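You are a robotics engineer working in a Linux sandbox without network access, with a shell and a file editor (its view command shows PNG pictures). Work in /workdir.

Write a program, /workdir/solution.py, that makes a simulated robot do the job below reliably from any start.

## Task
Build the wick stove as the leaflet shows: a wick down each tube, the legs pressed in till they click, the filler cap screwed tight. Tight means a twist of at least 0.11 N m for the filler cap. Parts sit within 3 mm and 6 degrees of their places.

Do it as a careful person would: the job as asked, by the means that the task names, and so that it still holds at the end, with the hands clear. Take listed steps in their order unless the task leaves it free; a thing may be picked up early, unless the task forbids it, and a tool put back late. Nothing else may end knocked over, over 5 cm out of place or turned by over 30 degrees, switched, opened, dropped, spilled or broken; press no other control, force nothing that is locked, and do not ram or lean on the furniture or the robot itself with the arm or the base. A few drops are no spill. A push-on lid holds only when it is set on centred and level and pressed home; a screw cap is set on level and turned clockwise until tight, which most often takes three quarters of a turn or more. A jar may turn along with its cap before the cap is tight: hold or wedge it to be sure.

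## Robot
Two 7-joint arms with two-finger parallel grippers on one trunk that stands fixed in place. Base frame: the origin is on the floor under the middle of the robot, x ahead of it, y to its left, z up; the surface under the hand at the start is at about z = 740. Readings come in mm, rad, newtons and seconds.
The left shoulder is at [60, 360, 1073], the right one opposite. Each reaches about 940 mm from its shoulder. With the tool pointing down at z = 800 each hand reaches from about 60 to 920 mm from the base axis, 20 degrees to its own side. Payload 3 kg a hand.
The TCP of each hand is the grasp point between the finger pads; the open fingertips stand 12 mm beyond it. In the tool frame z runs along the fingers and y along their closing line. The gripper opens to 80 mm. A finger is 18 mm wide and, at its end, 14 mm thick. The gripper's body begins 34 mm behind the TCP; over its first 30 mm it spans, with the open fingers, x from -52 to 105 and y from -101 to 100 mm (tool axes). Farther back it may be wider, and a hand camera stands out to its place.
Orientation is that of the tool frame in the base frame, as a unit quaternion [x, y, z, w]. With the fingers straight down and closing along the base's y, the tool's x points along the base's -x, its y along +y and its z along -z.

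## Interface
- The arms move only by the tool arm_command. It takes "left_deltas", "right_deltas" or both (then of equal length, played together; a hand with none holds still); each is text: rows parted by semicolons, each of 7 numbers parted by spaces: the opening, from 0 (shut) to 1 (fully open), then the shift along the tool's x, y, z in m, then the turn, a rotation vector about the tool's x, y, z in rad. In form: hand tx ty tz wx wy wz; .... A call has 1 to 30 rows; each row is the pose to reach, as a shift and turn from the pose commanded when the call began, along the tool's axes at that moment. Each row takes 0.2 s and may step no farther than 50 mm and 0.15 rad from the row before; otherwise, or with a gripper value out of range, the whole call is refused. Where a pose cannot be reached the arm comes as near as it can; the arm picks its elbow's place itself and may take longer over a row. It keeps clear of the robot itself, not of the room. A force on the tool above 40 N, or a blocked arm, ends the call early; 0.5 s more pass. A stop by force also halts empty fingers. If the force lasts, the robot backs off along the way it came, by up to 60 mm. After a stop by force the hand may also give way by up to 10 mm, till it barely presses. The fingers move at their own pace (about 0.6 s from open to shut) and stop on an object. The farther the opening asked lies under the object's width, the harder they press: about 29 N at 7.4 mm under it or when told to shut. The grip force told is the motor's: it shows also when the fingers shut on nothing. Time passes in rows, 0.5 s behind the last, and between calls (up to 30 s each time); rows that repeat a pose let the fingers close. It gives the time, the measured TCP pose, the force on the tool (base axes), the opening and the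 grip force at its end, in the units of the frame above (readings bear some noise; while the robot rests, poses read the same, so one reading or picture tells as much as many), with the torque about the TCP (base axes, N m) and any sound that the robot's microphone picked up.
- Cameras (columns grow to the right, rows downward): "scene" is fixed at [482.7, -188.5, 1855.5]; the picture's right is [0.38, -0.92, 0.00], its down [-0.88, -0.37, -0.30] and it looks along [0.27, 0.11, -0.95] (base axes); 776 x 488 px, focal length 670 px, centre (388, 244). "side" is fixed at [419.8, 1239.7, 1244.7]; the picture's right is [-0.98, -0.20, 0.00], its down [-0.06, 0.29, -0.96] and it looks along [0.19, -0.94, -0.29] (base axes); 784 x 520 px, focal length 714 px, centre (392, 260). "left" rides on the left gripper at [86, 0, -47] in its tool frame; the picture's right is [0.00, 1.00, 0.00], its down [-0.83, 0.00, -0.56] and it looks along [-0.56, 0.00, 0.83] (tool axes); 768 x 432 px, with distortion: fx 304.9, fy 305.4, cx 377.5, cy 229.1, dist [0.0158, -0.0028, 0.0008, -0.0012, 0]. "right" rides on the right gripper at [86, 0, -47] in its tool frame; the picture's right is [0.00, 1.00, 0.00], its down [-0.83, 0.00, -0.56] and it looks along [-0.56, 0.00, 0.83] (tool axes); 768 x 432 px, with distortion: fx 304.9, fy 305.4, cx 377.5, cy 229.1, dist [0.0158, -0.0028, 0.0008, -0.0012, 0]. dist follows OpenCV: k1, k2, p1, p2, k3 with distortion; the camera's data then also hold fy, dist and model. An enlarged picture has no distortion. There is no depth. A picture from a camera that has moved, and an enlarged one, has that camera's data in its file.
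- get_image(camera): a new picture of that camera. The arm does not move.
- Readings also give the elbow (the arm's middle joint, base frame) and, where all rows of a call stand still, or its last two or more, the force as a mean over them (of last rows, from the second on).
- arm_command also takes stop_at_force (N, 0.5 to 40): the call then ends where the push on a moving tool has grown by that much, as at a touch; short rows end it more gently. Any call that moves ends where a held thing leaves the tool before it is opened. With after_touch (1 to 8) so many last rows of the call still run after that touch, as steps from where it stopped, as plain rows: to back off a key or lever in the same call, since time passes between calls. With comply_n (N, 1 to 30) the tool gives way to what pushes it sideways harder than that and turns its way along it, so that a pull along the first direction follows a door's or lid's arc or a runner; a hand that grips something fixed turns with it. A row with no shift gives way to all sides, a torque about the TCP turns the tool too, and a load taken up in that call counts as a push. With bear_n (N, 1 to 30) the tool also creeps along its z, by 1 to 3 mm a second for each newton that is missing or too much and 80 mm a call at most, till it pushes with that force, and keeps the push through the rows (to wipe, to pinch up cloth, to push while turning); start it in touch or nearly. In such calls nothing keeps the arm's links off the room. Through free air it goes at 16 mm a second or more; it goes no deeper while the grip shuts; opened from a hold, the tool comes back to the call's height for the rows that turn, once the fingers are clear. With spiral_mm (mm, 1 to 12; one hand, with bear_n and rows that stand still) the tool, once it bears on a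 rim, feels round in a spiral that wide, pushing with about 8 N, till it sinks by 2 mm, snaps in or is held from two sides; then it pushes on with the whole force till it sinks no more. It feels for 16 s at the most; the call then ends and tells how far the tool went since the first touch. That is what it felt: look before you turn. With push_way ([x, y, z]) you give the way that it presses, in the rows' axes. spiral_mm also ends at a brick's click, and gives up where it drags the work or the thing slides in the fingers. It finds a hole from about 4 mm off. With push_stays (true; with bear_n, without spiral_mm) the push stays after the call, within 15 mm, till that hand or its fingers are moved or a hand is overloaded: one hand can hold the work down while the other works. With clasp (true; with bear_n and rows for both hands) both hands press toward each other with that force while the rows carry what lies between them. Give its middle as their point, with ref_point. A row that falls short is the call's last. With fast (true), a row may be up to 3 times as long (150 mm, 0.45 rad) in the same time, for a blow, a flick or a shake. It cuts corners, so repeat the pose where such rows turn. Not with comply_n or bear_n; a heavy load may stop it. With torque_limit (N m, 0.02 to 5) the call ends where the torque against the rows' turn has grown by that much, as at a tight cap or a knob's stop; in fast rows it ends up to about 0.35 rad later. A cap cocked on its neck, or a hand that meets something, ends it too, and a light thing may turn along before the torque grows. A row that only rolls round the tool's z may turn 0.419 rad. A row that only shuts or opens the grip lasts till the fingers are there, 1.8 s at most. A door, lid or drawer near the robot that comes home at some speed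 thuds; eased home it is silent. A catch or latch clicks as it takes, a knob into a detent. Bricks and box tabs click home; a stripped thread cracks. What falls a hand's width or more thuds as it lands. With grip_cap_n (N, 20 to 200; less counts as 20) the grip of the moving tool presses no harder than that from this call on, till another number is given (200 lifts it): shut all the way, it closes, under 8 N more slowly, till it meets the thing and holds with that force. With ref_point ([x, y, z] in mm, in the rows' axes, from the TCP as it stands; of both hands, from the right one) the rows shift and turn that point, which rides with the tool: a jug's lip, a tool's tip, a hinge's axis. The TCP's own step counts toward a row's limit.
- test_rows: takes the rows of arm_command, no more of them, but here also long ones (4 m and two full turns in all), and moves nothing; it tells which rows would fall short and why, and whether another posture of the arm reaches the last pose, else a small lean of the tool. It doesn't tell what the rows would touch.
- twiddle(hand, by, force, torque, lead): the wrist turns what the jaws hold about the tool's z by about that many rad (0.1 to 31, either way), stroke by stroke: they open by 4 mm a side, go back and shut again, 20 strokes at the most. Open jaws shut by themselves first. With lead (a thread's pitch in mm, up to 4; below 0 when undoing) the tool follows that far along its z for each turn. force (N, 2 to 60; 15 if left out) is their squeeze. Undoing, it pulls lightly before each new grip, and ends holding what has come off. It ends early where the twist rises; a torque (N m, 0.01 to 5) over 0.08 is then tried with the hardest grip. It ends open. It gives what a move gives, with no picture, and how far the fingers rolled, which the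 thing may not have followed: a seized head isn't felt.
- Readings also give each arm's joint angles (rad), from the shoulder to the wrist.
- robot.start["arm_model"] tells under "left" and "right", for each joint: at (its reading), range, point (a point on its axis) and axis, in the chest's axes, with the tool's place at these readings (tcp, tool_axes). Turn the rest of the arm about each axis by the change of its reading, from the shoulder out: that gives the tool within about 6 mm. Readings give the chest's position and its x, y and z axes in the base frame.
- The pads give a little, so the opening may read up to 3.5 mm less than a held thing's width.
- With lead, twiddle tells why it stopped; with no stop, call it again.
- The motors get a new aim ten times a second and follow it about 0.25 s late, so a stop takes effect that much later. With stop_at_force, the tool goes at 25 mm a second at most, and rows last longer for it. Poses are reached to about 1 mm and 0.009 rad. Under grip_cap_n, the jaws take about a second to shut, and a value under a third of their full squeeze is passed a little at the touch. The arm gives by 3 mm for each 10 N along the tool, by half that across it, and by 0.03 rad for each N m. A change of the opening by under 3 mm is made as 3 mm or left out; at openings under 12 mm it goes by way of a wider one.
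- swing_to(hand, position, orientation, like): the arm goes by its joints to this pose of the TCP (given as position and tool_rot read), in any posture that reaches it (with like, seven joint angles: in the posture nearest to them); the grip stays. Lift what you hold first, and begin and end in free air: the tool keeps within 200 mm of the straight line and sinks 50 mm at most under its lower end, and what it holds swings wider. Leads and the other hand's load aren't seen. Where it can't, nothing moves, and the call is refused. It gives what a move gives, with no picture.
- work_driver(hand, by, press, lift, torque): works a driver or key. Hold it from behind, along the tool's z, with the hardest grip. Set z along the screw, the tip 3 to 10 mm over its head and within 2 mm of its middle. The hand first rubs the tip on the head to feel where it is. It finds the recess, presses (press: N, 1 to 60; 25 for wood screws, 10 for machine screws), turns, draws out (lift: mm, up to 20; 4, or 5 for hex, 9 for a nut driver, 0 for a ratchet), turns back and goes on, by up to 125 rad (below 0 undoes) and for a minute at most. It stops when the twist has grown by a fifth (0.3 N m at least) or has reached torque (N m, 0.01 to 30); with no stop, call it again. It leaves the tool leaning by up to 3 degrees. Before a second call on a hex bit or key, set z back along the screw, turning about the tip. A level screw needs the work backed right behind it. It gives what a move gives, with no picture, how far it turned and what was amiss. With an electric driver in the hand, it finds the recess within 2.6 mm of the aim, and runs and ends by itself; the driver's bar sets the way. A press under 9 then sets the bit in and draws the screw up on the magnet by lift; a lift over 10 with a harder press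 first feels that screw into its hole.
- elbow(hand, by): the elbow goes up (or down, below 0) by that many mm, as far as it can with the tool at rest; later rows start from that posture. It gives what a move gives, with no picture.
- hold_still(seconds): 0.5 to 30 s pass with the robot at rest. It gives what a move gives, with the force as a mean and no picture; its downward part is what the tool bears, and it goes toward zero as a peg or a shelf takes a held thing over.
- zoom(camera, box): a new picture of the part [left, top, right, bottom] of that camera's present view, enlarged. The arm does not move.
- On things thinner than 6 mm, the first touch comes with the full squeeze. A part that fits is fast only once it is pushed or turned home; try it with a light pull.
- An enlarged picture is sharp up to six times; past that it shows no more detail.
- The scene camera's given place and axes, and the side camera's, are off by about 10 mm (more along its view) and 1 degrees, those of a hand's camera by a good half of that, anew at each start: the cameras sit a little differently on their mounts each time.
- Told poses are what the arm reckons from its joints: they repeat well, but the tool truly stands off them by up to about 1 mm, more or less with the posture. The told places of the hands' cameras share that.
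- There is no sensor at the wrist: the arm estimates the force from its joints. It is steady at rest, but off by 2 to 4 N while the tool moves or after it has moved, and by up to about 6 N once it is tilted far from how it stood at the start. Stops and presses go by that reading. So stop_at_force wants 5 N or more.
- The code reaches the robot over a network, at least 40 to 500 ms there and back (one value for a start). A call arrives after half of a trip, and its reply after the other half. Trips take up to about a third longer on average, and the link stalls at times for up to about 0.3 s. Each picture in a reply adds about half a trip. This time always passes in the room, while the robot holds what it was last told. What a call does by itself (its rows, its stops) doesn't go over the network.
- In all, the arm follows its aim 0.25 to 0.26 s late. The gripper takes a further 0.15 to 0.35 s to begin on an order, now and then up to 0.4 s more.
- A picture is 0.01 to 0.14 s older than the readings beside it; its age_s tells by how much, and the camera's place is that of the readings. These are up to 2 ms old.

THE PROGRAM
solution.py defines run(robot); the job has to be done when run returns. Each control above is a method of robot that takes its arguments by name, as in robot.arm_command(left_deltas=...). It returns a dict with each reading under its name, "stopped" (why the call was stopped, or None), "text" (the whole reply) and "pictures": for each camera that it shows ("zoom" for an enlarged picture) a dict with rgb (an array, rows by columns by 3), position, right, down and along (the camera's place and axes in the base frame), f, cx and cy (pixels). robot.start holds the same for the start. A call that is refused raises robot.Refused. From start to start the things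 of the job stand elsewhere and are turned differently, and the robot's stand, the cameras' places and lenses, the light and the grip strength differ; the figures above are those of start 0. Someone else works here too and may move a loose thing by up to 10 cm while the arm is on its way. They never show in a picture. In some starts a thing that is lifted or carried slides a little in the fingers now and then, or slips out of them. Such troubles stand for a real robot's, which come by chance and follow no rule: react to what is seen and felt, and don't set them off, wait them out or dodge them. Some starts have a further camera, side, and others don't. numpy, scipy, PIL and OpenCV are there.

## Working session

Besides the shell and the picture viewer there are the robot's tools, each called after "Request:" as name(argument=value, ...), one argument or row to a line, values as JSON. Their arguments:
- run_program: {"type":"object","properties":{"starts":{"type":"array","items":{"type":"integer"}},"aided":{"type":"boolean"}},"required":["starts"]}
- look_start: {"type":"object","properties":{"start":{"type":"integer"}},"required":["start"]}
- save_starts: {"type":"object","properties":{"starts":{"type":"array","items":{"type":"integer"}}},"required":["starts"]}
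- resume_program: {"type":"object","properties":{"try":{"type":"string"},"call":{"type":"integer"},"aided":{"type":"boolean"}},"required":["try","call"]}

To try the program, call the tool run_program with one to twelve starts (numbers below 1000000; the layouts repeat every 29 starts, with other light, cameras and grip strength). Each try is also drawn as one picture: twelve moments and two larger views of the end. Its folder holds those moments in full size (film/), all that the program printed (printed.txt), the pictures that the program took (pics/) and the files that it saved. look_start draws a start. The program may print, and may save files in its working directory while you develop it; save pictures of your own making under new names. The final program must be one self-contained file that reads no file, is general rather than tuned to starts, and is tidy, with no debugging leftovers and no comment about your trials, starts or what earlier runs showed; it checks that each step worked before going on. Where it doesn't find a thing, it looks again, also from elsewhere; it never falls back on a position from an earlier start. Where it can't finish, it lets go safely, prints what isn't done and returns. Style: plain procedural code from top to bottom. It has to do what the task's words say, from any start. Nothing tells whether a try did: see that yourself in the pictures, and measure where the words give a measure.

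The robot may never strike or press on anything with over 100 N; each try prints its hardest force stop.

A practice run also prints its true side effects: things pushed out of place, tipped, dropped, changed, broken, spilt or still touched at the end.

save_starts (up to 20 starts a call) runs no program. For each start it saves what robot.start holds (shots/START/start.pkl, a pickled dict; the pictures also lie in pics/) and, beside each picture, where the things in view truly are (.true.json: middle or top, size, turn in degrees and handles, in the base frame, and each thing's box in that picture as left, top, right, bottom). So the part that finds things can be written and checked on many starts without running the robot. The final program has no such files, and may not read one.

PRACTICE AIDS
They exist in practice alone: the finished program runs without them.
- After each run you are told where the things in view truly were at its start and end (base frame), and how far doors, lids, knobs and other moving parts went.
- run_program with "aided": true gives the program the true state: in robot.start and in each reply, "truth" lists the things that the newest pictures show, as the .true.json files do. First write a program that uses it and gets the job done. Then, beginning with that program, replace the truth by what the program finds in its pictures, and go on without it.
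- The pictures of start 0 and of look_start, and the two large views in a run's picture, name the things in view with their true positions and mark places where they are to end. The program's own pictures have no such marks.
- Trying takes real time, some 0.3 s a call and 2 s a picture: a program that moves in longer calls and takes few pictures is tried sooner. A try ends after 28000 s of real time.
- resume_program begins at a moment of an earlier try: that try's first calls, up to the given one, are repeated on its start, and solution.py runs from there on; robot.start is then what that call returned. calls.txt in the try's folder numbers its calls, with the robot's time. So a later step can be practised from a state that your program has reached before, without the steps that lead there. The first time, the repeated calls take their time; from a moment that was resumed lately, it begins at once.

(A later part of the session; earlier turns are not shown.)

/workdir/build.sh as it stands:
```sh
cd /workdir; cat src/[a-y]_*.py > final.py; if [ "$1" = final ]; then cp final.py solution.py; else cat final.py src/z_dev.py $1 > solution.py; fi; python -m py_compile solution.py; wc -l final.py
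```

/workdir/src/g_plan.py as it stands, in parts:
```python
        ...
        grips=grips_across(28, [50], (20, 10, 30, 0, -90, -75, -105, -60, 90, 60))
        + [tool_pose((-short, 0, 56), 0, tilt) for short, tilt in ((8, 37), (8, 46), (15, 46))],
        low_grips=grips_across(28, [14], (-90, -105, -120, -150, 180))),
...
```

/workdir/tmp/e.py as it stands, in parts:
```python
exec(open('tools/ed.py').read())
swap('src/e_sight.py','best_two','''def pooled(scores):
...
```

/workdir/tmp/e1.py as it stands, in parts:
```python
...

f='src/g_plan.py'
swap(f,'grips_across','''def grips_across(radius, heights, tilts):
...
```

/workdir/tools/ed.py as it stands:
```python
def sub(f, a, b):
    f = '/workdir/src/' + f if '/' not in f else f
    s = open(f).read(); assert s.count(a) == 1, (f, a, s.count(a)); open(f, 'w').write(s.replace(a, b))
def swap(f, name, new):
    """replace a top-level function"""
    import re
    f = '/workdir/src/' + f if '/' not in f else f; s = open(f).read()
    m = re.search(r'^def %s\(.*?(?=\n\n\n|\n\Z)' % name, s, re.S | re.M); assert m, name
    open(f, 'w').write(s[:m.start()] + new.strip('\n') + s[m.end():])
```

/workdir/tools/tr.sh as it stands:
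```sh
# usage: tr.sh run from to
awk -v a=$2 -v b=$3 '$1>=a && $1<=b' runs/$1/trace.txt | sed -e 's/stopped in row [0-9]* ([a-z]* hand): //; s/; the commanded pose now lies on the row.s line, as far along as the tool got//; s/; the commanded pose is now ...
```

Request:
run_program(
  starts=[26,21,27],
  aided=true,
)

```text
start 26: the program ran to its end; ended at 171 s after 91 calls; force stops 0; side effects: none; picture: runs/041_start26/film.png
truly, at the start (base frame, mm): stove tank middle [759.0, -76.0, 792.0], turned -93.0 degrees; cotton wick middle [645.0, 170.0, 777.0], turned -93.0 degrees; cotton wick middle [685.0, 168.0, 777.0], turned -93.0 degrees; cotton wick middle [643.0, 130.0, 777.0], turned -93.0 degrees; cotton wick middle [683.0, 128.0, 777.0], turned -93.0 degrees; cotton wick middle [641.0, 90.0, 777.0], turned -93.0 degrees; cotton wick middle [681.0, 88.0, 777.0], turned -93.0 degrees; small burner sleeve middle [944.0, 318.0, 776.0], turned -111.0 degrees; large burner sleeve middle [896.0, 168.0, 775.0], turned 157.0 degrees; pan ring middle [798.0, -422.0, 755.0], turned 158.0 degrees; filler cap middle [581.0, 32.0, 751.0], turned 44.0 degrees; stove leg middle [603.0, -331.0, 811.0], turned -92.0 degrees; stove leg middle [602.0, -376.0, 811.0], turned -92.0 degrees; stove leg middle [600.0, -421.0, 811.0], turned -92.0 degrees; leg block middle [602.0, -376.0, 755.0], turned -92.0 degrees; wick block middle [663.0, 129.0, 753.0], turned -93.0 degrees
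truly, at the end (base frame, mm): stove tank middle [700.0, -97.0, 792.0], turned -114.0 degrees; cotton wick middle [645.0, 170.0, 777.0], turned -93.0 degrees; cotton wick middle [685.0, 168.0, 777.0], turned -93.0 degrees; cotton wick middle [643.0, 130.0, 777.0], turned -93.0 degrees; cotton wick middle [683.0, 128.0, 777.0], turned -93.0 degrees; cotton wick middle [641.0, 90.0, 777.0], turned -93.0 degrees; cotton wick middle [681.0, 88.0, 777.0], turned -93.0 degrees; small burner sleeve middle [700.0, -97.0, 871.0], turned -111.0 degrees; large burner sleeve middle [700.0, -96.0, 870.0], turned 159.0 degrees; pan ring middle [798.0, -422.0, 755.0], turned 158.0 degrees; filler cap middle [581.0, 32.0, 751.0], turned 44.0 degrees; stove leg middle [603.0, -331.0, 811.0], turned -92.0 degrees; stove leg middle [602.0, -376.0, 811.0], turned -92.0 degrees; stove leg middle [600.0, -421.0, 811.0], turned -92.0 degrees; leg block middle [602.0, -376.0, 755.0], turned -92.0 degrees; wick block middle [663.0, 129.0, 753.0], turned -93.0 degrees
#46 far grip 884.9 [-8.0, 0.0, 56.0] tank
#91 The stove is built.
#91 cpu 20 s, 28 views

start 21: the program ran to its end; ended at 195 s after 106 calls; force stops 0; side effects: none; picture: runs/041_start21/film.png
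truly, at the start (base frame, mm): stove tank middle [754.0, 29.0, 792.0], turned 92.0 degrees; cotton wick middle [676.0, 280.0, 777.0], turned -95.0 degrees; cotton wick middle [715.0, 276.0, 777.0], turned -95.0 degrees; cotton wick middle [672.0, 240.0, 777.0], turned -95.0 degrees; cotton wick middle [712.0, 237.0, 777.0], turned -95.0 degrees; cotton wick middle [668.0, 200.0, 777.0], turned -95.0 degrees; cotton wick middle [708.0, 197.0, 777.0], turned -95.0 degrees; small burner sleeve middle [928.0, 392.0, 776.0], turned 109.0 degrees; large burner sleeve middle [658.0, 407.0, 775.0], turned -45.0 degrees; pan ring middle [834.0, -254.0, 755.0], turned -25.0 degrees; filler cap middle [600.0, -125.0, 751.0], turned -175.0 degrees; stove leg middle [646.0, -204.0, 811.0], turned -96.0 degrees; stove leg middle [641.0, -248.0, 811.0], turned -96.0 degrees; stove leg middle [636.0, -293.0, 811.0], turned -96.0 degrees; leg block middle [641.0, -248.0, 755.0], turned -96.0 degrees; wick block middle [692.0, 238.0, 753.0], turned -95.0 degrees
truly, at the end (base frame, mm): stove tank middle [726.0, 7.0, 792.0], turned 18.0 degrees; cotton wick middle [676.0, 280.0, 777.0], turned -95.0 degrees; cotton wick middle [715.0, 276.0, 777.0], turned -95.0 degrees; cotton wick middle [672.0, 240.0, 777.0], turned -95.0 degrees; cotton wick middle [712.0, 237.0, 777.0], turned -95.0 degrees; cotton wick middle [668.0, 200.0, 777.0], turned -95.0 degrees; cotton wick middle [708.0, 197.0, 777.0], turned -95.0 degrees; small burner sleeve middle [726.0, 7.0, 871.0], turned 79.0 degrees; large burner sleeve middle [725.0, 7.0, 870.0], turned -49.0 degrees; pan ring middle [834.0, -254.0, 755.0], turned -25.0 degrees; filler cap middle [600.0, -125.0, 751.0], turned -175.0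 degrees; stove leg middle [646.0, -204.0, 811.0], turned -96.0 degrees; stove leg middle [641.0, -248.0, 811.0], turned -96.0 degrees; stove leg middle [636.0, -293.0, 811.0], turned -96.0 degrees; leg block middle [641.0, -248.0, 755.0], turned -96.0 degrees; wick block middle [692.0, 238.0, 753.0], turned -95.0 degrees
#43 far grip 869.7 [-8.0, 0.0, 56.0] tank
#51 the fingers did not get hold of the small sleeve
#54 far grip 869.5 [-8.0, 0.0, 56.0] tank
#62 the fingers did not get hold of the small sleeve
#65 far grip 869.7 [-8.0, 0.0, 56.0] tank
#106 The stove is built.
#106 cpu 23 s, 37 views

start 27: the program ran to its end; ended at 185 s after 101 calls; force stops 1, the hardest at 40 N; side effects: none; picture: runs/041_start27/film.png
truly, at the start (base frame, mm): stove tank middle [903.0, 160.0, 792.0], turned -91.0 degrees; cotton wick middle [621.0, 246.0, 777.0], turned -51.0 degrees; cotton wick middle [652.0, 271.0, 777.0], turned -51.0 degrees; cotton wick middle [646.0, 215.0, 777.0], turned -51.0 degrees; cotton wick middle [677.0, 240.0, 777.0], turned -51.0 degrees; cotton wick middle [671.0, 184.0, 777.0], turned -51.0 degrees; cotton wick middle [703.0, 209.0, 777.0], turned -51.0 degrees; small burner sleeve middle [920.0, 370.0, 776.0], turned 125.0 degrees; large burner sleeve middle [697.0, 482.0, 775.0], turned 101.0 degrees; pan ring middle [823.0, -269.0, 755.0], turned 4.0 degrees; filler cap middle [645.0, -214.0, 751.0], turned 63.0 degrees; stove leg middle [590.0, -63.0, 811.0], turned -53.0 degrees; stove leg middle [617.0, -99.0, 811.0], turned -53.0 degrees; stove leg middle [644.0, -135.0, 811.0], turned -53.0 degrees; leg block middle [617.0, -99.0, 755.0], turned -53.0 degrees; wick block middle [662.0, 228.0,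 753.0], turned -51.0 degrees
truly, at the end (base frame, mm): stove tank middle [742.0, 28.0, 792.0], turned -54.0 degrees; cotton wick middle [621.0, 246.0, 777.0], turned -51.0 degrees; cotton wick middle [652.0, 271.0, 777.0], turned -51.0 degrees; cotton wick middle [646.0, 215.0, 777.0], turned -51.0 degrees; cotton wick middle [677.0, 240.0, 777.0], turned -51.0 degrees; cotton wick middle [671.0, 184.0, 777.0], turned -51.0 degrees; cotton wick middle [703.0, 209.0, 777.0], turned -51.0 degrees; small burner sleeve middle [742.0, 27.0, 871.0], turned 94.0 degrees; large burner sleeve middle [742.0, 29.0, 870.0], turned 53.0 degrees; pan ring middle [823.0, -269.0, 755.0], turned 4.0 degrees; filler cap middle [645.0, -214.0, 751.0], turned 63.0 degrees; stove leg middle [590.0, -63.0, 811.0], turned -53.0 degrees; stove leg middle [617.0, -99.0, 811.0], turned -53.0 degrees; stove leg middle [644.0, -135.0, 811.0], turned -53.0 degrees; wick block middle [662.0, 228.0, 753.0], turned -51.0 degrees; leg block middle [617.0, -99.0, 755.0], turned -53.0 degrees
#60 far grip 860.1 [-15.0, 0.0, 56.0] tank
#101 The stove is built.
#101 cpu 22 s, 33 views
```

```bash
cd /workdir && f(){ awk -v a=$2 -v b=$3 '$1>=a && $1<=b' runs/$1/trace.txt | grep -v settleNB | sed -e 's/stopped in row [0-9]* ([a-z]* hand): //; s/; the commanded.*//; s/Mz [-0-9.]* //; s/, /,/g' | cut -c1-175; echo; }; f 041_start26 46 68; f 041_start21 43 86; f 041_start27 60 82; grep -n "40" runs/041_start27/trace.txt | grep STOP | cut -c1-260
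```

```text
 46   97.7   settle tank [0.63,628.0] at [700.0,-97.0,792.0] tilt 0 true-est [-0.2,-0.1,0.0] tilt 0 0s
 46   97.7   plan small sleeve left tilt 37  tank [1.0] 0.2s
 46   97.7 PRINT far grip 884.9 [-8.0,0.0,56.0] tank
 47   97.7 make_way/park/move r [599.0,-377.5,1060.9] F [-1.0,0.3,1.4] w 63.9 g 0.0 q [0.9,-0.2,-0.9,2.3,-0.5,0.7,-2.4] 
 48  101.7 grasp/make_way/park r [600.2,-380.1,1059.6] F [1.1,0.5,1.8] w 63.9 g 0.1 q [-0.2,-0.1,0.1,2.4,-0.2,0.6,-2.6] 
 49  105.3 grasp/travel/move l [936.2,319.3,916.1] F [1.0,0.4,0.2] w 72.0 g 0.1 q [0.1,1.0,-0.0,1.1,0.2,0.4,-3.4] 
 50  108.5   settle small sleeve [1.0,44.0] at [944.0,318.0,776.0] tilt 0 true-est [0.0,0.2,-0.0] tilt 0 0s
 52  108.5 pick/grasp/move l [935.6,319.4,833.5] F [0.8,1.4,1.2] w 72.0 g 0.1 q [0.1,1.2,-0.0,1.0,0.2,0.3,-3.4] 
 53  111.4   settle small sleeve [1.0,42.0] at [944.0,318.0,776.0] tilt 0 true-est [-0.2,0.2,0.0] tilt 0 0s
 54  111.4 pick/grasp/feel l [936.5,318.3,795.9] F [0.5,-0.2,0.0] w 72.0 g 0.1 q [0.1,1.3,-0.1,0.9,0.2,0.3,-3.2] 
 55  115.1 pick/grasp/set_jaws l [936.6,318.4,796.0] F [0.6,-0.2,-0.1] w 54.7 g 40.9 q [0.1,1.3,-0.1,0.9,0.2,0.3,-3.2] 
 56  117.5 pick/move l [936.5,318.2,825.4] F [-0.4,1.0,0.3] w 54.7 g 40.9 q [0.1,1.2,-0.1,1.0,0.2,0.3,-3.2] 
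 57  119.0 pick/rise/move l [937.0,317.9,958.1] F [0.6,-0.4,-1.7] w 54.7 g 40.5 q [0.1,1.0,-0.1,1.1,0.2,0.4,-3.2] 
 58  121.2   measure_held small sleeve 1.0 at [945.0,318.0,938.0] tilt 0 true-est [0.3,0.3,-0.3] tilt 0 0s
 59  121.2 set_in/travel/move l [692.4,-96.6,958.4] F [-0.2,1.4,-1.6] w 54.7 g 41.5 q [1.2,0.8,-0.6,1.6,0.0,0.3,-2.5] 
 60  125.5 set_in/travel/move l [692.8,-96.0,943.7] F [2.4,1.6,0.4] w 54.7 g 41.0 q [1.2,0.8,-0.6,1.6,0.0,0.3,-2.5] 
 61  126.4   measure_held small sleeve 1.0 at [701.0,-97.0,923.0] tilt 0 true-est [0.4,0.6,0.6] tilt 0 0s
 62  126.4   settle tank [0.84,309.0] at [700.0,-97.0,792.0] tilt 0 true-est [0.0,-0.2,-0.0] tilt 0 0s
 63  126.4 set_in/move l [691.8,-96.0,917.2] F [1.8,0.1,0.7] w 54.7 g 40.7 q [1.2,0.8,-0.6,1.6,0.0,0.3,-2.4] 
 64  128.9 set_in/feel l [692.3,-96.6,890.9] F [1.9,1.6,4.8] w 54.7 g 41.1 q [1.2,0.9,-0.6,1.6,0.0,0.3,-2.4] 
 65  131.6 set_in/feel l [692.5,-96.7,891.0] F [2.1,1.6,2.6] w 54.7 g 40.9 q [1.2,0.9,-0.6,1.6,0.0,0.3,-2.4] 
 66  132.5 leave/let_go/set_jaws l [692.4,-96.7,891.0] F [2.1,1.7,1.9] w 71.8 g 0.0 q [1.2,0.9,-0.6,1.6,0.0,0.3,-2.4] 
 67  134.0 let_go/rise/move l [692.3,-96.4,944.3] F [3.1,1.9,-1.7] w 71.8 g 0.1 q [1.2,0.8,-0.7,1.6,0.0,0.3,-2.4] 
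 68  135.3   settle tank [0.95,587.0] at [700.0,-97.0,792.0] tilt 0 true-est [0.2,0.0,-0.0] tilt 0 0s
 68  135.3   sits small sleeve 1.0 at [700.0,-97.0,871.0] tilt 0 true-est [0.3,0.4,0.1] tilt 0 0s
 68  135.3   plan large sleeve left tilt 20  tank [-1.0,1.0] 0.1s

 43   95.0   search tank 1.0 at [726.0,6.0,792.0] tilt 0 true-est [0.1,0.5,0.0] tilt 0 1s
 43   95.0   plan small sleeve left tilt 46  tank [1.0] 0.1s
 43   95.0 PRINT far grip 869.7 [-8.0,0.0,56.0] tank
 44   95.0 grasp/travel/move l [921.6,389.6,916.3] F [-3.4,2.3,0.5] w 72.0 g 0.1 q [-0.2,1.0,0.2,1.3,-0.7,0.1,-2.6] 
 45  101.0   settle small sleeve [1.0,44.0] at [928.0,392.0,776.0] tilt 0 true-est [-0.2,-0.5,0.0] tilt 0 0s
 47  101.0 pick/grasp/move l [920.6,392.4,833.8] F [-1.7,2.3,0.0] w 72.0 g 0.0 q [-0.0,1.1,-0.1,1.2,-0.6,0.0,-2.4] 
 48  104.2   settle small sleeve [1.0,35.0] at [928.0,392.0,776.0] tilt 0 true-est [0.0,-0.5,0.0] tilt 0 0s
 49  104.2 pick/grasp/feel l [921.6,390.8,806.5] F [-3.9,1.0,0.3] w 72.0 g 0.1 q [-0.0,1.2,-0.1,1.1,-0.6,0.0,-2.4] STOP the arm was blocked
 50  107.6 pick/grasp/set_jaws l [921.5,391.0,806.6] F [-3.4,0.9,1.3] w 72.0 g 0.0 q [-0.0,1.2,-0.1,1.1,-0.6,0.0,-2.4] 
 51  108.7 pick/grasp/move l [921.7,391.0,843.2] F [-1.7,2.2,0.0] w 72.0 g 0.1 q [-0.0,1.1,-0.1,1.2,-0.6,0.1,-2.4] 
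 51  110.1 PRINT the fingers did not get hold of the small sleeve
 52  110.1 free_hands/rise/move l [922.3,390.4,953.0] F [-2.8,2.1,-1.6] w 72.0 g 0.0 q [-0.1,0.9,0.1,1.3,-0.6,0.2,-2.5] 
 53  112.8 find/travel/move l [619.9,230.4,1088.3] F [-0.3,1.0,0.6] w 80.0 g 0.2 q [-0.4,-0.2,0.6,2.4,0.3,0.2,-3.4] 
 54  115.6   search small sleeve 1.0 at [929.0,391.0,776.0] tilt 0 true-est [-0.9,0.9,-0.0] tilt 0 1s
 54  115.6   plan small sleeve left tilt 46  tank [1.0] 0.1s
 54  115.6 PRINT far grip 869.5 [-8.0,0.0,56.0] tank
 55  115.6 grasp/travel/move l [919.1,389.7,916.3] F [-2.4,-0.2,-0.8] w 72.0 g 0.0 q [-0.2,1.0,0.1,1.3,-0.6,0.1,-2.7] 
 56  119.3   settle small sleeve [1.0,44.0] at [928.0,393.0,776.0] tilt 0 true-est [-0.2,-0.7,0.0] tilt 0 0s
 58  119.3 pick/grasp/move l [921.6,392.3,832.6] F [-2.9,1.8,0.7] w 72.0 g 0.1 q [-0.0,1.2,-0.1,1.2,-0.6,0.0,-2.4] 
 59  121.9   settle small sleeve [1.0,33.0] at [928.0,392.0,776.0] tilt 0 true-est [-0.2,-0.4,0.0] tilt 0 0s
 60  121.9 pick/grasp/feel l [920.9,390.6,803.3] F [-1.9,2.6,1.4] w 72.0 g 0.1 q [0.0,1.2,-0.1,1.1,-0.5,0.0,-2.5] STOP the arm was blocked
 61  125.3 pick/grasp/set_jaws l [921.0,390.5,803.8] F [-2.0,2.7,1.4] w 72.0 g 0.1 q [0.0,1.2,-0.1,1.1,-0.5,0.0,-2.5] 
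 62  126.3 pick/grasp/move l [920.8,391.0,840.2] F [-3.7,2.0,-2.0] w 72.0 g 0.0 q [-0.0,1.1,-0.1,1.2,-0.5,0.0,-2.5] 
 62  127.8 PRINT the fingers did not get hold of the small sleeve
 63  127.8 free_hands/rise/move l [920.7,391.3,952.9] F [-2.9,0.8,-0.6] w 72.0 g 0.1 q [-0.1,0.9,0.0,1.3,-0.5,0.2,-2.5] 
 64  129.8 find/travel/move l [619.1,229.8,1089.3] F [-1.0,2.1,0.4] w 80.0 g 0.2 q [-0.3,-0.2,0.5,2.4,0.3,0.2,-3.3] 
 65  132.9   search small sleeve 1.0 at [929.0,391.0,776.0] tilt 0 true-est [-1.0,0.7,0.0] tilt 0 1s
 65  132.9   plan small sleeve left tilt 46  tank [1.0] 0.1s
 65  132.9 PRINT far grip 869.7 [-8.0,0.0,56.0] tank
 66  132.9 grasp/travel/move l [918.6,392.7,915.2] F [-2.5,3.3,1.4] w 72.0 g 0.0 q [-0.1,1.0,0.1,1.3,-0.4,0.1,-2.7] 
 67  136.8   settle small sleeve [1.0,44.0] at [928.0,392.0,776.0] tilt 0 true-est [-0.3,-0.3,0.0] tilt 0 0s
 69  136.8 pick/grasp/move l [922.0,392.6,833.6] F [-2.8,3.1,0.7] w 72.0 g 0.1 q [-0.2,1.2,0.2,1.2,-0.5,0.0,-2.9] 
 70  139.2   settle small sleeve [1.0,33.0] at [928.0,392.0,776.0] tilt 0 true-est [-0.2,-0.2,0.0] tilt 0 0s
 71  139.2 pick/grasp/feel l [920.0,392.1,795.5] F [-4.0,0.2,1.0] w 72.0 g 0.1 q [-0.2,1.3,0.2,1.1,-0.5,-0.0,-2.9] 
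 72  142.8 pick/grasp/set_jaws l [920.8,392.0,795.9] F [-1.8,2.7,0.7] w 55.0 g 35.6 q [-0.2,1.3,0.2,1.1,-0.5,-0.0,-2.9] 
 73  144.8 pick/move l [920.4,392.2,825.1] F [-1.9,1.1,-2.7] w 55.0 g 35.0 q [-0.2,1.2,0.2,1.2,-0.5,0.0,-2.9] 
 74  146.4 pick/rise/move l [920.7,391.7,957.8] F [-1.0,2.9,-0.4] w 55.0 g 35.2 q [-0.3,0.9,0.3,1.3,-0.5,0.1,-2.9] 
 75  148.5   measure_held small sleeve 1.0 at [928.0,391.0,938.0] tilt 0 true-est [0.3,-0.3,-0.5] tilt 0 0s
 76  148.5 set_in/travel/move l [719.3,11.0,957.4] F [-0.1,2.0,-1.8] w 55.0 g 34.6 q [0.3,0.6,0.1,1.9,-0.6,-0.1,-2.7] 
 77  152.3 set_in/travel/move l [720.9,9.6,942.6] F [-1.4,0.2,-1.3] w 55.0 g 35.0 q [0.3,0.6,0.1,1.9,-0.6,-0.2,-2.7] 
 78  153.4   measure_held small sleeve 1.0 at [727.0,6.0,923.0] tilt 0 true-est [0.2,0.4,0.3] tilt 0 0s
 79  153.4   settle tank [0.92,361.0] at [726.0,7.0,792.0] tilt 0 true-est [0.0,0.3,-0.0] tilt 0 0s
 80  153.4 set_in/move l [719.5,10.9,917.4] F [-1.7,1.3,-1.4] w 55.0 g 34.5 q [0.4,0.7,0.0,1.9,-0.6,-0.2,-2.7] 
 81  155.9 set_in/feel l [719.9,10.4,890.8] F [-2.3,-0.2,1.2] w 55.0 g 35.0 q [0.4,0.7,-0.0,1.8,-0.6,-0.3,-2.7] STOP the force on the tool changed by as much as was asked
 82  158.9 leave/let_go/set_jaws l [719.9,10.4,890.7] F [-2.2,-0.2,0.9] w 72.0 g 0.0 q [0.4,0.7,-0.0,1.8,-0.6,-0.3,-2.7] 
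 83  160.8 let_go/rise/move l [720.2,10.8,943.9] F [-0.8,0.9,-2.6] w 72.0 g 0.0 q [0.3,0.6,0.1,1.9,-0.7,-0.2,-2.6] 
 84  162.0   settle tank [0.94,443.0] at [726.0,7.0,792.0] tilt 0 true-est [0.1,0.2,-0.0] tilt 0 0s
 84  162.0   sits small sleeve 1.0 at [726.0,7.0,871.0] tilt 0 true-est [-0.0,0.3,0.4] tilt 0 0s
 84  162.0   plan large sleeve left tilt 20  tank [-1.0,1.0] 0.1s
 85  162.0 grasp/travel/move l [698.5,369.5,944.2] F [0.0,0.7,0.7] w 15.0 g 0.1 q [0.0,0.3,-0.0,2.0,-0.5,0.6,-2.0] 
 86  165.8   settle large sleeve [0.86,174.0] at [659.0,407.0,775.0] tilt 0 true-est [0.5,-0.3,-0.2] tilt 0 0s

 60  123.6   settle tank [0.85,725.0] at [742.0,27.0,792.0] tilt 0 true-est [0.1,0.9,-0.0] tilt 0 0s
 60  123.6   plan small sleeve left tilt 46  tank [1.0] 0.1s
 60  123.6 PRINT far grip 860.1 [-15.0,0.0,56.0] tank
 61  123.6 grasp/travel/move l [904.2,370.0,918.9] F [-2.1,-0.5,1.8] w 72.4 g 0.0 q [-0.0,0.9,-0.0,1.4,-0.5,0.0,-2.7] 
 62  127.1   settle small sleeve [1.0,44.0] at [921.0,369.0,776.0] tilt 0 true-est [-0.5,1.4,0.0] tilt 0 0s
 64  127.1 pick/grasp/move l [906.5,364.9,832.6] F [-0.1,-0.5,1.7] w 72.4 g 0.1 q [0.1,1.1,-0.2,1.3,-0.4,-0.0,-2.4] 
 65  129.7   settle small sleeve [1.0,42.0] at [920.0,369.0,776.0] tilt 0 true-est [-0.2,0.7,0.0] tilt 0 0s
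 66  129.7 pick/grasp/feel l [905.4,366.8,796.7] F [-0.9,0.4,3.3] w 72.4 g 0.1 q [0.1,1.2,-0.2,1.2,-0.5,-0.1,-2.5] 
 67  133.3 pick/grasp/set_jaws l [905.4,366.9,796.8] F [-1.1,0.1,3.9] w 54.3 g 30.9 q [0.1,1.2,-0.2,1.2,-0.5,-0.1,-2.5] 
 68  135.1 pick/move l [904.9,367.3,826.0] F [-1.6,-0.9,-0.2] w 54.3 g 31.2 q [0.0,1.1,-0.1,1.3,-0.5,-0.0,-2.5] 
 69  136.6 pick/rise/move l [905.3,367.5,959.6] F [-1.2,0.0,-0.2] w 54.3 g 30.4 q [-0.0,0.8,-0.0,1.4,-0.5,0.1,-2.6] 
 70  138.7   measure_held small sleeve 1.0 at [920.0,369.0,939.0] tilt 0 true-est [0.5,-0.2,0.3] tilt 0 0s
 71  138.7 set_in/travel/move l [729.0,32.3,957.4] F [0.6,0.0,0.6] w 54.3 g 30.9 q [0.5,0.6,-0.2,1.9,-0.7,-0.1,-2.4] 
 72  142.2 set_in/travel/move l [729.6,33.3,945.5] F [0.9,0.6,0.7] w 54.3 g 30.8 q [0.5,0.6,-0.2,1.9,-0.7,-0.2,-2.4] 
 73  143.1   measure_held small sleeve 1.0 at [743.0,27.0,925.0] tilt 0 true-est [-0.3,0.1,0.3] tilt 0 0s
 74  143.1   settle tank [0.93,275.0] at [742.0,27.0,792.0] tilt 0 true-est [-0.3,0.8,0.0] tilt 0 0s
 75  143.1 set_in/move l [728.8,33.0,917.8] F [-0.1,-1.7,0.4] w 54.3 g 31.4 q [0.6,0.7,-0.2,1.9,-0.7,-0.2,-2.4] 
 76  145.5 set_in/feel l [728.3,33.7,891.2] F [-0.3,-0.4,2.1] w 54.3 g 30.8 q [0.6,0.7,-0.3,1.8,-0.7,-0.3,-2.4] STOP the force on the tool changed by as much as was asked
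 77  148.8 leave/let_go/set_jaws l [728.4,33.8,891.2] F [-0.9,0.4,1.7] w 72.4 g 0.0 q [0.6,0.7,-0.3,1.8,-0.7,-0.3,-2.4] 
 78  150.3 let_go/rise/move l [728.5,33.0,944.3] F [0.3,-1.1,2.5] w 72.4 g 0.1 q [0.5,0.6,-0.2,1.9,-0.7,-0.2,-2.4] 
 79  151.5   settle tank [0.94,476.0] at [742.0,27.0,792.0] tilt 0 true-est [0.0,0.6,0.0] tilt 0 0s
 79  151.5   sits small sleeve 1.0 at [742.0,27.0,871.0] tilt 0 true-est [0.1,-0.4,0.5] tilt 0 0s
 79  151.5   plan large sleeve left tilt 0  tank [-1.0,1.0] 0.1s
 80  151.5 grasp/travel/move l [700.3,426.5,938.2] F [0.6,0.0,0.9] w 15.2 g 0.0 q [-0.6,0.5,0.6,1.8,-0.3,0.9,-3.0] 
 81  155.2   settle large sleeve [0.89,173.0] at [698.0,483.0,775.0] tilt 0 true-est [-0.6,-0.9,-0.2] tilt 0 0s

53: 47   97.9 bring_tank_near/slide_tank l [826.1, 96.7, 850.2] F [-0.9, -1.4, 0.8] Mz 0.02 w 47.1 g 31.0 q [0.3, 0.9, 0.0, 1.3, -0.4, 0.5, -2.4] STOP stopped in row 16 (left hand): the force on the tool passed its limit at 40 N (the readings are from after th
```

```bash
cd /workdir && f(){ awk -v a=$2 -v b=$3 '$1>=a && $1<=b' runs/$1/trace.txt | grep -v settleNB | sed -e 's/; the commanded.*//; s/, /,/g' | cut -c1-260; echo; }; f 041_start27 30 60; grep -l "passed its limit" runs/0[23]*/trace.txt | wc -l; grep -h "passed its limit" runs/0[234]*/trace.txt | awk '{print $3}' | sort | uniq -c; cat runs/0[234]*/trace.txt | grep -c "slide_tank [lr]"
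```

```text
 30   55.9 calibrate/travel/move r [732.7,57.4,951.1] F [-0.1,-0.3,1.0] Mz 0.02 w 80.1 g 0.0 q [0.6,1.0,-0.1,0.8,0.1,1.3,-1.6] 
 31   59.5   settle tank [0.91,489.0] at [906.0,159.0,799.0] tilt 1 true-est [-2.6,1.3,-6.8] tilt 0 0s
 32   59.5 calibrate/travel/move r [735.4,53.6,951.2] F [-0.4,-1.0,0.8] Mz 0.03 w 80.1 g 0.1 q [0.7,1.1,-0.4,0.8,0.3,1.4,-0.1] 
 33   63.3   settle tank [0.86,654.0] at [901.0,159.0,799.0] tilt 1 true-est [2.5,1.2,-6.7] tilt 0 0s
 34   63.3 make_way/park/move r [600.2,-379.8,1059.4] F [0.9,-0.2,0.6] Mz -0.05 w 80.1 g 0.0 q [0.5,-0.2,-0.5,2.4,-0.3,0.6,-2.5] 
 35   68.3 find/travel/move l [620.2,229.6,1089.7] F [-0.1,1.2,2.1] Mz -0.03 w 80.1 g 0.1 q [0.1,-0.1,0.1,2.4,0.1,0.2,-3.2] 
 36   70.3   search ring 1.0 at [824.0,-272.0,755.0] tilt 0 true-est [-1.4,2.7,-0.5] tilt 0 1s
 36   70.3   search large sleeve 1.0 at [698.0,481.0,775.0] tilt 0 true-est [-1.0,0.6,-0.2] tilt 0 1s
 36   70.3   search leg block 1.0 at [618.0,-99.0,755.0] tilt 0 true-est [-1.0,0.4,0.0] tilt 0 3s
 36   70.3   search wick block 1.0 at [663.0,228.0,753.0] tilt 0 true-est [-0.6,0.5,-0.0] tilt 0 3s
 36   70.3   search small sleeve 1.0 at [920.0,370.0,776.0] tilt 0 true-est [-0.3,0.4,-0.0] tilt 0 0s
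 36   70.3   search cap 0.0 lost 1s
 37   70.3 make_way/park/move l [598.4,420.3,1059.4] F [0.3,-0.5,0.5] Mz 0.15 w 80.1 g 0.0 q [-0.2,-0.1,0.1,2.4,-0.2,0.6,-2.6] 
 38   81.5 find/travel/move r [620.7,-230.2,1089.1] F [0.4,-1.8,0.8] Mz 0.11 w 80.1 g 0.0 q [0.8,-0.2,-0.6,2.4,-0.3,0.2,-2.9] 
 39   83.4   search cap 1.0 at [646.0,-213.0,751.0] tilt 0 true-est [-0.7,-1.5,0.0] tilt 0 0s
 40   83.4 make_way/park/move r [599.5,-380.5,1060.7] F [0.3,0.9,1.2] Mz 0.09 w 80.1 g 0.0 q [0.5,-0.2,-0.6,2.4,-0.4,0.6,-2.5] 
 41   87.0 grasp/travel/move l [904.1,161.8,917.3] F [-0.1,0.3,2.3] Mz -0.03 w 64.0 g 0.0 q [0.1,1.1,0.2,0.9,-0.3,0.7,-3.0] 
 42   91.0   settle tank [0.87,646.0] at [904.0,160.0,792.0] tilt 0 true-est [-0.6,0.4,0.0] tilt 0 0s
 44   91.0 slide_tank/grasp/move l [903.2,159.7,869.1] F [1.0,-0.3,0.8] Mz 0.03 w 64.0 g 0.0 q [0.1,1.2,0.2,0.9,-0.3,0.7,-3.0] 
 45   93.3 slide_tank/grasp/feel l [904.0,158.3,850.6] F [0.0,-1.3,1.5] Mz -0.06 w 64.0 g 0.0 q [0.1,1.2,0.2,0.9,-0.3,0.7,-3.0] 
 46   95.9 slide_tank/grasp/set_jaws l [903.4,158.9,850.4] F [-1.8,-0.7,2.1] Mz 0.01 w 47.1 g 31.2 q [0.1,1.2,0.2,0.9,-0.3,0.6,-3.0] 
 47   97.9 bring_tank_near/slide_tank l [826.1,96.7,850.2] F [-0.9,-1.4,0.8] Mz 0.02 w 47.1 g 31.0 q [0.3,0.9,0.0,1.3,-0.4,0.5,-2.4] STOP stopped in row 16 (left hand): the force on the tool passed its limit at 40 N (the readings are from after the stop)
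 48  101.7 bring_tank_near/slide_tank/set_jaws l [826.6,98.0,850.8] F [-1.1,-1.6,1.1] Mz 0.13 w 64.0 g 0.0 q [0.3,0.9,0.0,1.3,-0.4,0.5,-2.4] 
 49  103.2 slide_tank/rise/move l [826.0,97.8,915.7] F [0.7,1.3,0.4] Mz -0.02 w 64.0 g 0.0 q [0.3,0.8,0.1,1.3,-0.4,0.6,-2.4] 
 50  104.7   settle tank [0.88,673.0] at [832.0,98.0,792.0] tilt 0 true-est [-0.4,0.4,-0.0] tilt 0 0s
 51  104.7 grasp/travel/move l [832.1,97.0,916.1] F [-1.2,-1.0,1.7] Mz -0.05 w 64.0 g 0.0 q [0.2,1.0,0.3,1.1,-0.3,0.9,-3.0] 
 52  107.4   settle tank [0.83,728.0] at [833.0,98.0,792.0] tilt 0 true-est [-0.7,0.0,-0.0] tilt 0 0s
 54  107.4 slide_tank/grasp/move l [833.1,99.1,868.6] F [1.1,1.3,1.2] Mz -0.13 w 64.0 g 0.0 q [0.2,1.0,0.3,1.1,-0.3,0.9,-2.9] 
 55  109.7 slide_tank/grasp/feel l [832.3,97.9,849.4] F [1.0,-0.3,3.0] Mz 0.05 w 64.0 g 0.0 q [0.2,1.1,0.3,1.1,-0.3,0.8,-2.9] 
 56  111.8 slide_tank/grasp/set_jaws l [833.4,98.0,849.8] F [-0.5,1.0,1.7] Mz 0.05 w 47.3 g 30.7 q [0.2,1.1,0.3,1.1,-0.3,0.8,-2.9] 
 57  114.0 bring_tank_near/slide_tank l [742.5,27.8,848.9] F [0.5,5.3,1.7] Mz -0.26 w 47.3 g 30.7 q [0.3,0.8,0.2,1.4,-0.3,0.7,-2.4] 
 58  120.6 bring_tank_near/slide_tank/set_jaws l [742.0,26.6,849.9] F [-0.4,-0.1,1.4] Mz 0.07 w 64.2 g 0.1 q [0.3,0.8,0.2,1.4,-0.3,0.7,-2.4] 
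 59  122.1 slide_tank/rise/move l [741.6,26.8,914.3] F [0.3,-0.7,0.4] Mz -0.05 w 64.2 g 0.0 q [0.4,0.7,0.2,1.4,-0.3,0.8,-2.4] 
 60  123.6   settle tank [0.85,725.0] at [742.0,27.0,792.0] tilt 0 true-est [0.1,0.9,-0.0] tilt 0 0s
 60  123.6   plan small sleeve left tilt 46  tank [1.0] 0.1s
 60  123.6 PRINT far grip 860.1 [-15.0,0.0,56.0] tank

2
      1 PRINT
      1 bring_tank_near/slide_tank
      1 slide_tank/rise/move
      2 views_of/travel/untwist
160
```

```bash
cd /workdir && ls runs/039_start231; grep -v "arm_command$\|zoom$" runs/039_start231/calls.txt | head; grep -h -B3 -A2 "passed its limit" runs/0[23]*/trace.txt | sed -e 's/; the commanded.*//; s/, /,/g' | cut -c1-220 | head -30
```

```text
calls.txt
film
film.png
pics
printed.txt
solution.py
198  432.2 views_of/travel/untwist r [604.9,-362.7,1129.2] F [0.3,-1.1,0.7] Mz 0.11 w 39.7 g 0.1 q [1.6,-0.9,-1.2,2.1,-1.1,1.3,-2.5] STOP stopped (right hand): the arm was blocked (forearm on something outside)
199  436.7 views_of/travel/move r [635.1,-163.9,979.4] F [-0.6,-0.2,-0.5] Mz -0.04 w 79.7 g 0.0 q [2.1,-0.9,-1.7,2.2,-1.7,0.7,-2.1] 
201  439.3 views_of/travel/untwist r [635.4,-164.5,1080.0] F [0.8,-1.1,0.1] Mz -0.06 w 79.7 g 0.1 q [1.9,-0.9,-1.4,2.2,-1.4,0.8,-2.3] 
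202  441.2 views_of/travel/untwist r [629.8,-298.0,1117.1] F [-0.3,-0.2,-1.4] Mz 0.09 w 79.7 g 0.1 q [1.7,-1.1,-1.2,2.2,-1.3,1.2,-2.3] STOP stopped (right hand): the force on the tool passed its limit at 50 N (the readin
203  442.8 views_of/travel/move r [554.6,-6.1,979.5] F [1.1,0.2,-0.8] Mz 0.06 w 79.7 g 0.0 q [2.3,-1.1,-1.6,2.2,-1.8,0.8,-2.1] 
205  445.5 views_of/travel/untwist r [554.5,-6.8,1079.7] F [1.4,-0.1,-1.2] Mz -0.15 w 79.7 g 0.1 q [2.3,-1.0,-1.4,2.2,-1.5,0.9,-2.2] 
206  447.5 views_of/travel/untwist r [618.2,-284.4,1125.0] F [-0.2,-1.5,-0.7] Mz 0.0 w 79.7 g 0.0 q [1.8,-1.1,-1.2,2.2,-1.3,1.3,-2.3] STOP stopped (right hand): the force on the tool passed its limit at 64 N (the reading
207  449.3 views_of/travel/move r [617.7,-285.6,1125.1] F [1.5,-1.1,-0.3] Mz 0.05 w 79.7 g 0.0 q [1.7,-1.0,-1.2,2.2,-1.2,1.2,-2.4] STOP stopped in row 1 (right hand): the arm was blocked (forearm on something outside)
207  450.9 PRINT the right arm did not get there: stopped in row 1 (right hand): the arm was blocked (forearm on something outside)
--
 42   83.2 slide_tank/grasp/set_jaws l [806.1,70.7,849.5] F [0.6,1.2,3.0] Mz -0.03 w 47.2 g 35.8 q [0.2,1.0,0.3,1.2,-0.4,0.8,-2.6] 
 43   85.0 bring_tank_near/slide_tank l [695.7,60.5,849.3] F [3.2,-0.1,3.1] Mz -0.03 w 47.2 g 35.9 q [-0.0,0.8,0.5,1.7,-0.5,0.6,-3.1] 
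 44   91.6 bring_tank_near/slide_tank/set_jaws l [695.7,60.5,849.8] F [0.9,-0.3,2.2] Mz 0.15 w 64.1 g 0.1 q [-0.0,0.8,0.5,1.7,-0.5,0.6,-3.1] 
 45   93.2 slide_tank/rise/move l [695.5,60.5,849.7] F [0.6,-0.6,0.9] Mz 0.1 w 64.1 g 0.1 q [-0.0,0.8,0.5,1.7,-0.5,0.6,-3.1] STOP stopped in row 1 (left hand): the force on the tool passed its limit at 40 N (the readings
 45   93.9 PRINT the left arm did not get there: stopped in row 1 (left hand): the force on the tool passed its limit at 40 N (the readings are from after the stop)
 46   93.9 free_hands/rise/move l [694.9,60.7,915.4] F [1.9,-0.7,1.2] Mz 0.02 w 64.1 g 0.1 q [-0.1,0.6,0.6,1.7,-0.4,0.7,-3.2] 
 46   95.3   plan cap right tilt 0  tank [1.0] 0.2s
```

```bash
cd /workdir && python - <<'E'
exec(open('tools/ed.py').read())
sub('g_plan.py', "((8, 37), (8, 46), (15, 46))", "((8, 37), (15, 37), (15, 46))")
E
bash build.sh; (python tools/mc.py "list(range(100,390))" > tmp/mc29.txt 2>&1 &)
```

```text
1535 final.py
```

Request:
run_program(
  starts=[231,27],
  aided=true,
)

```text
start 231: the program ran to its end; ended at 620 s after 396 calls; force stops 0; side effects: none; picture: runs/042_start231/film.png
truly, at the start (base frame, mm): stove tank middle [807.0, 26.0, 792.0], turned 89.0 degrees; cotton wick middle [605.0, 293.0, 777.0], turned -63.0 degrees; cotton wick middle [640.0, 311.0, 777.0], turned -63.0 degrees; cotton wick middle [623.0, 257.0, 777.0], turned -63.0 degrees; cotton wick middle [659.0, 275.0, 777.0], turned -63.0 degrees; cotton wick middle [641.0, 222.0, 777.0], turned -63.0 degrees; cotton wick middle [677.0, 240.0, 777.0], turned -63.0 degrees; small burner sleeve middle [718.0, 400.0, 776.0], turned -159.0 degrees; large burner sleeve middle [895.0, 252.0, 775.0], turned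 87.0 degrees; pan ring middle [819.0, -285.0, 755.0], turned -146.0 degrees; filler cap middle [604.0, 3.0, 751.0], turned -179.0 degrees; stove leg middle [616.0, -188.0, 811.0], turned -104.0 degrees; stove leg middle [605.0, -231.0, 811.0], turned -104.0 degrees; stove leg middle [594.0, -275.0, 811.0], turned -104.0 degrees; leg block middle [605.0, -231.0, 755.0], turned -104.0 degrees; wick block middle [641.0, 266.0, 753.0], turned -63.0 degrees
truly, at the end (base frame, mm): stove tank middle [725.0, -24.0, 792.0], turned 13.0 degrees; cotton wick middle [737.0, 15.0, 821.0], turned -64.0 degrees; cotton wick middle [685.0, -34.0, 821.0], turned -62.0 degrees; cotton wick middle [697.0, 6.0, 821.0], turned -69.0 degrees; cotton wick middle [765.0, -15.0, 821.0], turned -69.0 degrees; cotton wick middle [712.0, -64.0, 821.0], turned -85.0 degrees; cotton wick middle [753.0, -54.0, 821.0], turned -63.0 degrees; small burner sleeve middle [725.0, -25.0, 871.0], turned -158.0 degrees; large burner sleeve middle [725.0, -25.0, 870.0], turned 83.0 degrees; pan ring middle [727.0, -25.0, 924.0], turned -107.0 degrees; filler cap middle [746.0, -119.0, 822.0], turned -63.0 degrees; stove leg middle [816.0, -52.0, 856.0], turned -109.0 degrees; stove leg middle [703.0, 68.0, 856.0], turned -106.0 degrees; stove leg middle [655.0, -89.0, 856.0], turned -106.0 degrees; leg block middle [605.0, -231.0, 755.0], turned -104.0 degrees; wick block middle [641.0, 267.0, 753.0], turned -62.0 degrees
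#396 The stove is built.
#396 cpu 51 s, 113 views

start 27: the program ran to its end; ended at 878 s after 512 calls; force stops 1, the hardest at 40 N; side effects: none; picture: runs/042_start27/film.png
truly, at the start (base frame, mm): stove tank middle [903.0, 160.0, 792.0], turned -91.0 degrees; cotton wick middle [621.0, 246.0, 777.0], turned -51.0 degrees; cotton wick middle [652.0, 271.0, 777.0], turned -51.0 degrees; cotton wick middle [646.0, 215.0, 777.0], turned -51.0 degrees; cotton wick middle [677.0, 240.0, 777.0], turned -51.0 degrees; cotton wick middle [671.0, 184.0, 777.0], turned -51.0 degrees; cotton wick middle [703.0, 209.0, 777.0], turned -51.0 degrees; small burner sleeve middle [920.0, 370.0, 776.0], turned 125.0 degrees; large burner sleeve middle [697.0, 482.0, 775.0], turned 101.0 degrees; pan ring middle [823.0, -269.0, 755.0], turned 4.0 degrees; filler cap middle [645.0, -214.0, 751.0], turned 63.0 degrees; stove leg middle [590.0, -63.0, 811.0], turned -53.0 degrees; stove leg middle [617.0, -99.0, 811.0], turned -53.0 degrees; stove leg middle [644.0, -135.0, 811.0], turned -53.0 degrees; leg block middle [617.0, -99.0, 755.0], turned -53.0 degrees; wick block middle [662.0, 228.0, 753.0], turned -51.0 degrees
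truly, at the end (base frame, mm): stove tank middle [745.0, 35.0, 792.0], turned -69.0 degrees; cotton wick middle [771.0, 67.0, 821.0], turned -47.0 degrees; cotton wick middle [731.0, 73.0, 821.0], turned -54.0 degrees; cotton wick middle [718.0, 3.0, 821.0], turned -53.0 degrees; cotton wick middle [785.0, 28.0, 821.0], turned -49.0 degrees; cotton wick middle [704.0, 41.0, 821.0], turned -45.0 degrees; cotton wick middle [759.0, -4.0, 821.0], turned -57.0 degrees; small burner sleeve middle [745.0, 34.0, 871.0], turned 77.0 degrees; large burner sleeve middle [745.0, 36.0, 870.0], turned 53.0 degrees; pan ring middle [744.0, 36.0, 924.0], turned 51.0 degrees; filler cap middle [654.0, 1.0, 822.0], turned 49.0 degrees; stove leg middle [671.0, 95.0, 856.0], turned -49.0 degrees; stove leg middle [729.0, -59.0, 856.0], turned 1.0 degrees; stove leg middle [834.0, 68.0, 856.0], turned -19.0 degrees; wick block middle [662.0, 228.0, 753.0], turned -51.0 degrees; leg block middle [617.0, -99.0, 755.0], turned -53.0 degrees
#330 the small sleeve slipped out of the left hand
#464 the ring slipped out of the right hand
#512 The stove is built.
#512 cpu 128 s, 153 views
```

```bash
cd /workdir && grep -h -B4 -A4 "passed its limit" runs/042_start27/trace.txt | sed -e 's/; the commanded.*//; s/, /,/g' | cut -c1-220; grep -E "plan|truly|PRINT" runs/042_start27/trace.txt | awk '$1>300' | cut -c1-150; grep -E "slide_tank" runs/042_start231/trace.txt | cut -c1-200
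```

```text
 45   93.0   settleNB small sleeve [0.9,96.0] at [919.0,369.0,776.0] tilt 0 true-est [0.7,0.5,-0.0] tilt 0 0s
 46   93.0 slide_tank/grasp/move l [903.5,159.1,867.2] F [-1.0,-1.4,2.3] Mz 0.06 w 64.0 g 0.2 q [0.1,1.2,0.2,0.9,-0.3,0.7,-3.0] 
 47   96.0 slide_tank/grasp/feel l [903.4,159.5,851.6] F [-0.3,-0.9,2.6] Mz -0.02 w 64.0 g 0.1 q [0.1,1.2,0.2,0.9,-0.3,0.6,-3.0] 
 48   97.9 slide_tank/grasp/set_jaws l [903.3,159.7,851.6] F [-3.1,0.8,1.6] Mz 0.02 w 47.3 g 30.8 q [0.1,1.2,0.2,0.9,-0.3,0.6,-3.0] 
 49   99.9 bring_tank_near/slide_tank l [875.1,134.4,850.4] F [-1.0,-1.1,2.6] Mz -0.04 w 47.1 g 30.4 q [0.2,1.1,0.1,1.1,-0.3,0.6,-2.7] STOP stopped in row 8 (left hand): the force on the tool passed its limit at 40 N (th
 50  102.0 bring_tank_near/slide_tank/set_jaws l [876.1,134.9,850.3] F [-1.5,-2.1,2.1] Mz 0.14 w 64.0 g 0.0 q [0.2,1.1,0.1,1.1,-0.3,0.6,-2.7] 
 51  103.4 slide_tank/rise/move l [875.8,135.1,916.0] F [0.1,-0.3,0.9] Mz 0.0 w 64.0 g 0.0 q [0.2,1.0,0.1,1.1,-0.3,0.6,-2.7] 
 52  104.9   settle tank [0.88,652.0] at [879.0,134.0,792.0] tilt 0 true-est [-0.6,-0.1,-0.0] tilt 0 0s
 53  104.9 grasp/travel/move l [878.6,134.2,917.4] F [-1.5,-0.2,2.7] Mz 0.05 w 64.0 g 0.0 q [0.1,1.0,0.2,1.1,-0.3,0.6,-2.9] 
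321  526.8   plan small sleeve left tilt 30  tank [1.0] 0.2s
330  544.0 PRINT the small sleeve slipped out of the left hand
333  547.0  truly [([921.0, 375.0, 776.0], 0)]
349  576.3   plan small sleeve left tilt 30  tank [1.0] 0.2s
368  616.4   plan large sleeve left tilt 0  tank [-1.0, 1.0] 0.1s
388  645.7   plan leg 1 right tilt 20  tank [1.0] 0.2s
409  679.1   plan leg 2 right tilt 10  tank [1.0] 0.2s
429  708.3   plan leg 3 left tilt 20  tank [1.0] 0.2s
454  747.0   plan ring right tilt 0  tank [1.0] 0.1s
464  765.7 PRINT the ring slipped out of the right hand
475  776.3  truly [([821.0, -270.0, 755.0], 0)]
492  826.0   plan ring right tilt 0  tank [1.0] 0.1s
512  877.6 PRINT The stove is built.
512  877.6 PRINT cpu 128 s, 153 views
 42   93.4 slide_tank/grasp/move r [808.0, 25.8, 869.0] F [1.8, -0.2, 1.2] Mz 0.13 w 64.0 g 0.1 q [0.5, 1.0, 0.0, 1.2, 0.1, 0.6, -3.5] 
 43   95.3 slide_tank/grasp/feel r [807.4, 26.0, 851.5] F [0.1, -1.1, 1.2] Mz 0.16 w 64.0 g 0.1 q [0.5, 1.0, 0.0, 1.1, 0.1, 0.5, -3.5] 
 44   97.0 slide_tank/grasp/set_jaws r [807.2, 26.0, 851.5] F [-0.7, -1.1, 1.5] Mz -0.08 w 47.2 g 43.9 q [0.5, 1.0, 0.0, 1.1, 0.1, 0.5, -3.5] 
 45   98.9 bring_tank_near/slide_tank r [760.1, -21.8, 849.6] F [1.4, 0.7, 0.8] Mz -0.01 w 47.2 g 43.2 q [1.0, 1.1, -0.7, 1.2, 0.2, 0.9, -1.8] 
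 46  105.8 bring_tank_near/slide_tank/set_jaws r [759.4, -20.9, 850.4] F [0.7, -1.2, 1.5] Mz 0.04 w 64.2 g 0.0 q [1.0, 1.1, -0.7, 1.2, 0.2, 0.9, -1.8] 
 47  108.0 slide_tank/rise/move r [758.9, -20.9, 917.0] F [0.3, -2.0, 0.0] Mz 0.14 w 64.2 g 0.0 q [1.0, 1.0, -0.7, 1.3, 0.2, 0.9, -1.9] 
149  278.0 slide_tank/grasp/move r [761.3, -23.8, 867.1] F [1.5, -0.8, 0.7] Mz 0.15 w 64.2 g 0.0 q [0.5, 1.0, -0.1, 1.1, 0.1, 1.1, -3.1] 
150  280.0 slide_tank/grasp/feel r [761.5, -23.6, 848.8] F [-0.1, -0.7, 0.7] Mz 0.06 w 64.2 g 0.1 q [0.5, 1.0, -0.1, 1.0, 0.1, 1.1, -3.1] 
151  282.0 slide_tank/grasp/set_jaws r [761.4, -23.5, 848.8] F [0.3, -0.6, 0.4] Mz 0.02 w 46.9 g 43.8 q [0.5, 1.0, -0.1, 1.0, 0.1, 1.1, -3.1] 
152  283.9 bring_tank_near/slide_tank r [724.2, -24.5, 848.5] F [4.4, -2.6, 0.7] Mz -0.02 w 46.9 g 44.1 q [0.5, 0.9, -0.1, 1.3, 0.1, 0.9, -3.1] 
153  290.4 bring_tank_near/slide_tank/set_jaws r [722.8, -23.8, 848.5] F [1.6, -1.5, 0.3] Mz 0.01 w 64.0 g 0.0 q [0.5, 0.9, -0.1, 1.3, 0.1, 0.9, -3.1] 
154  291.8 slide_tank/rise/move r [722.6, -23.6, 914.0] F [0.8, -0.1, -0.3] Mz -0.1 w 64.0 g 0.1 q [0.5, 0.8, -0.1, 1.3, 0.1, 1.1, -3.1] 
```

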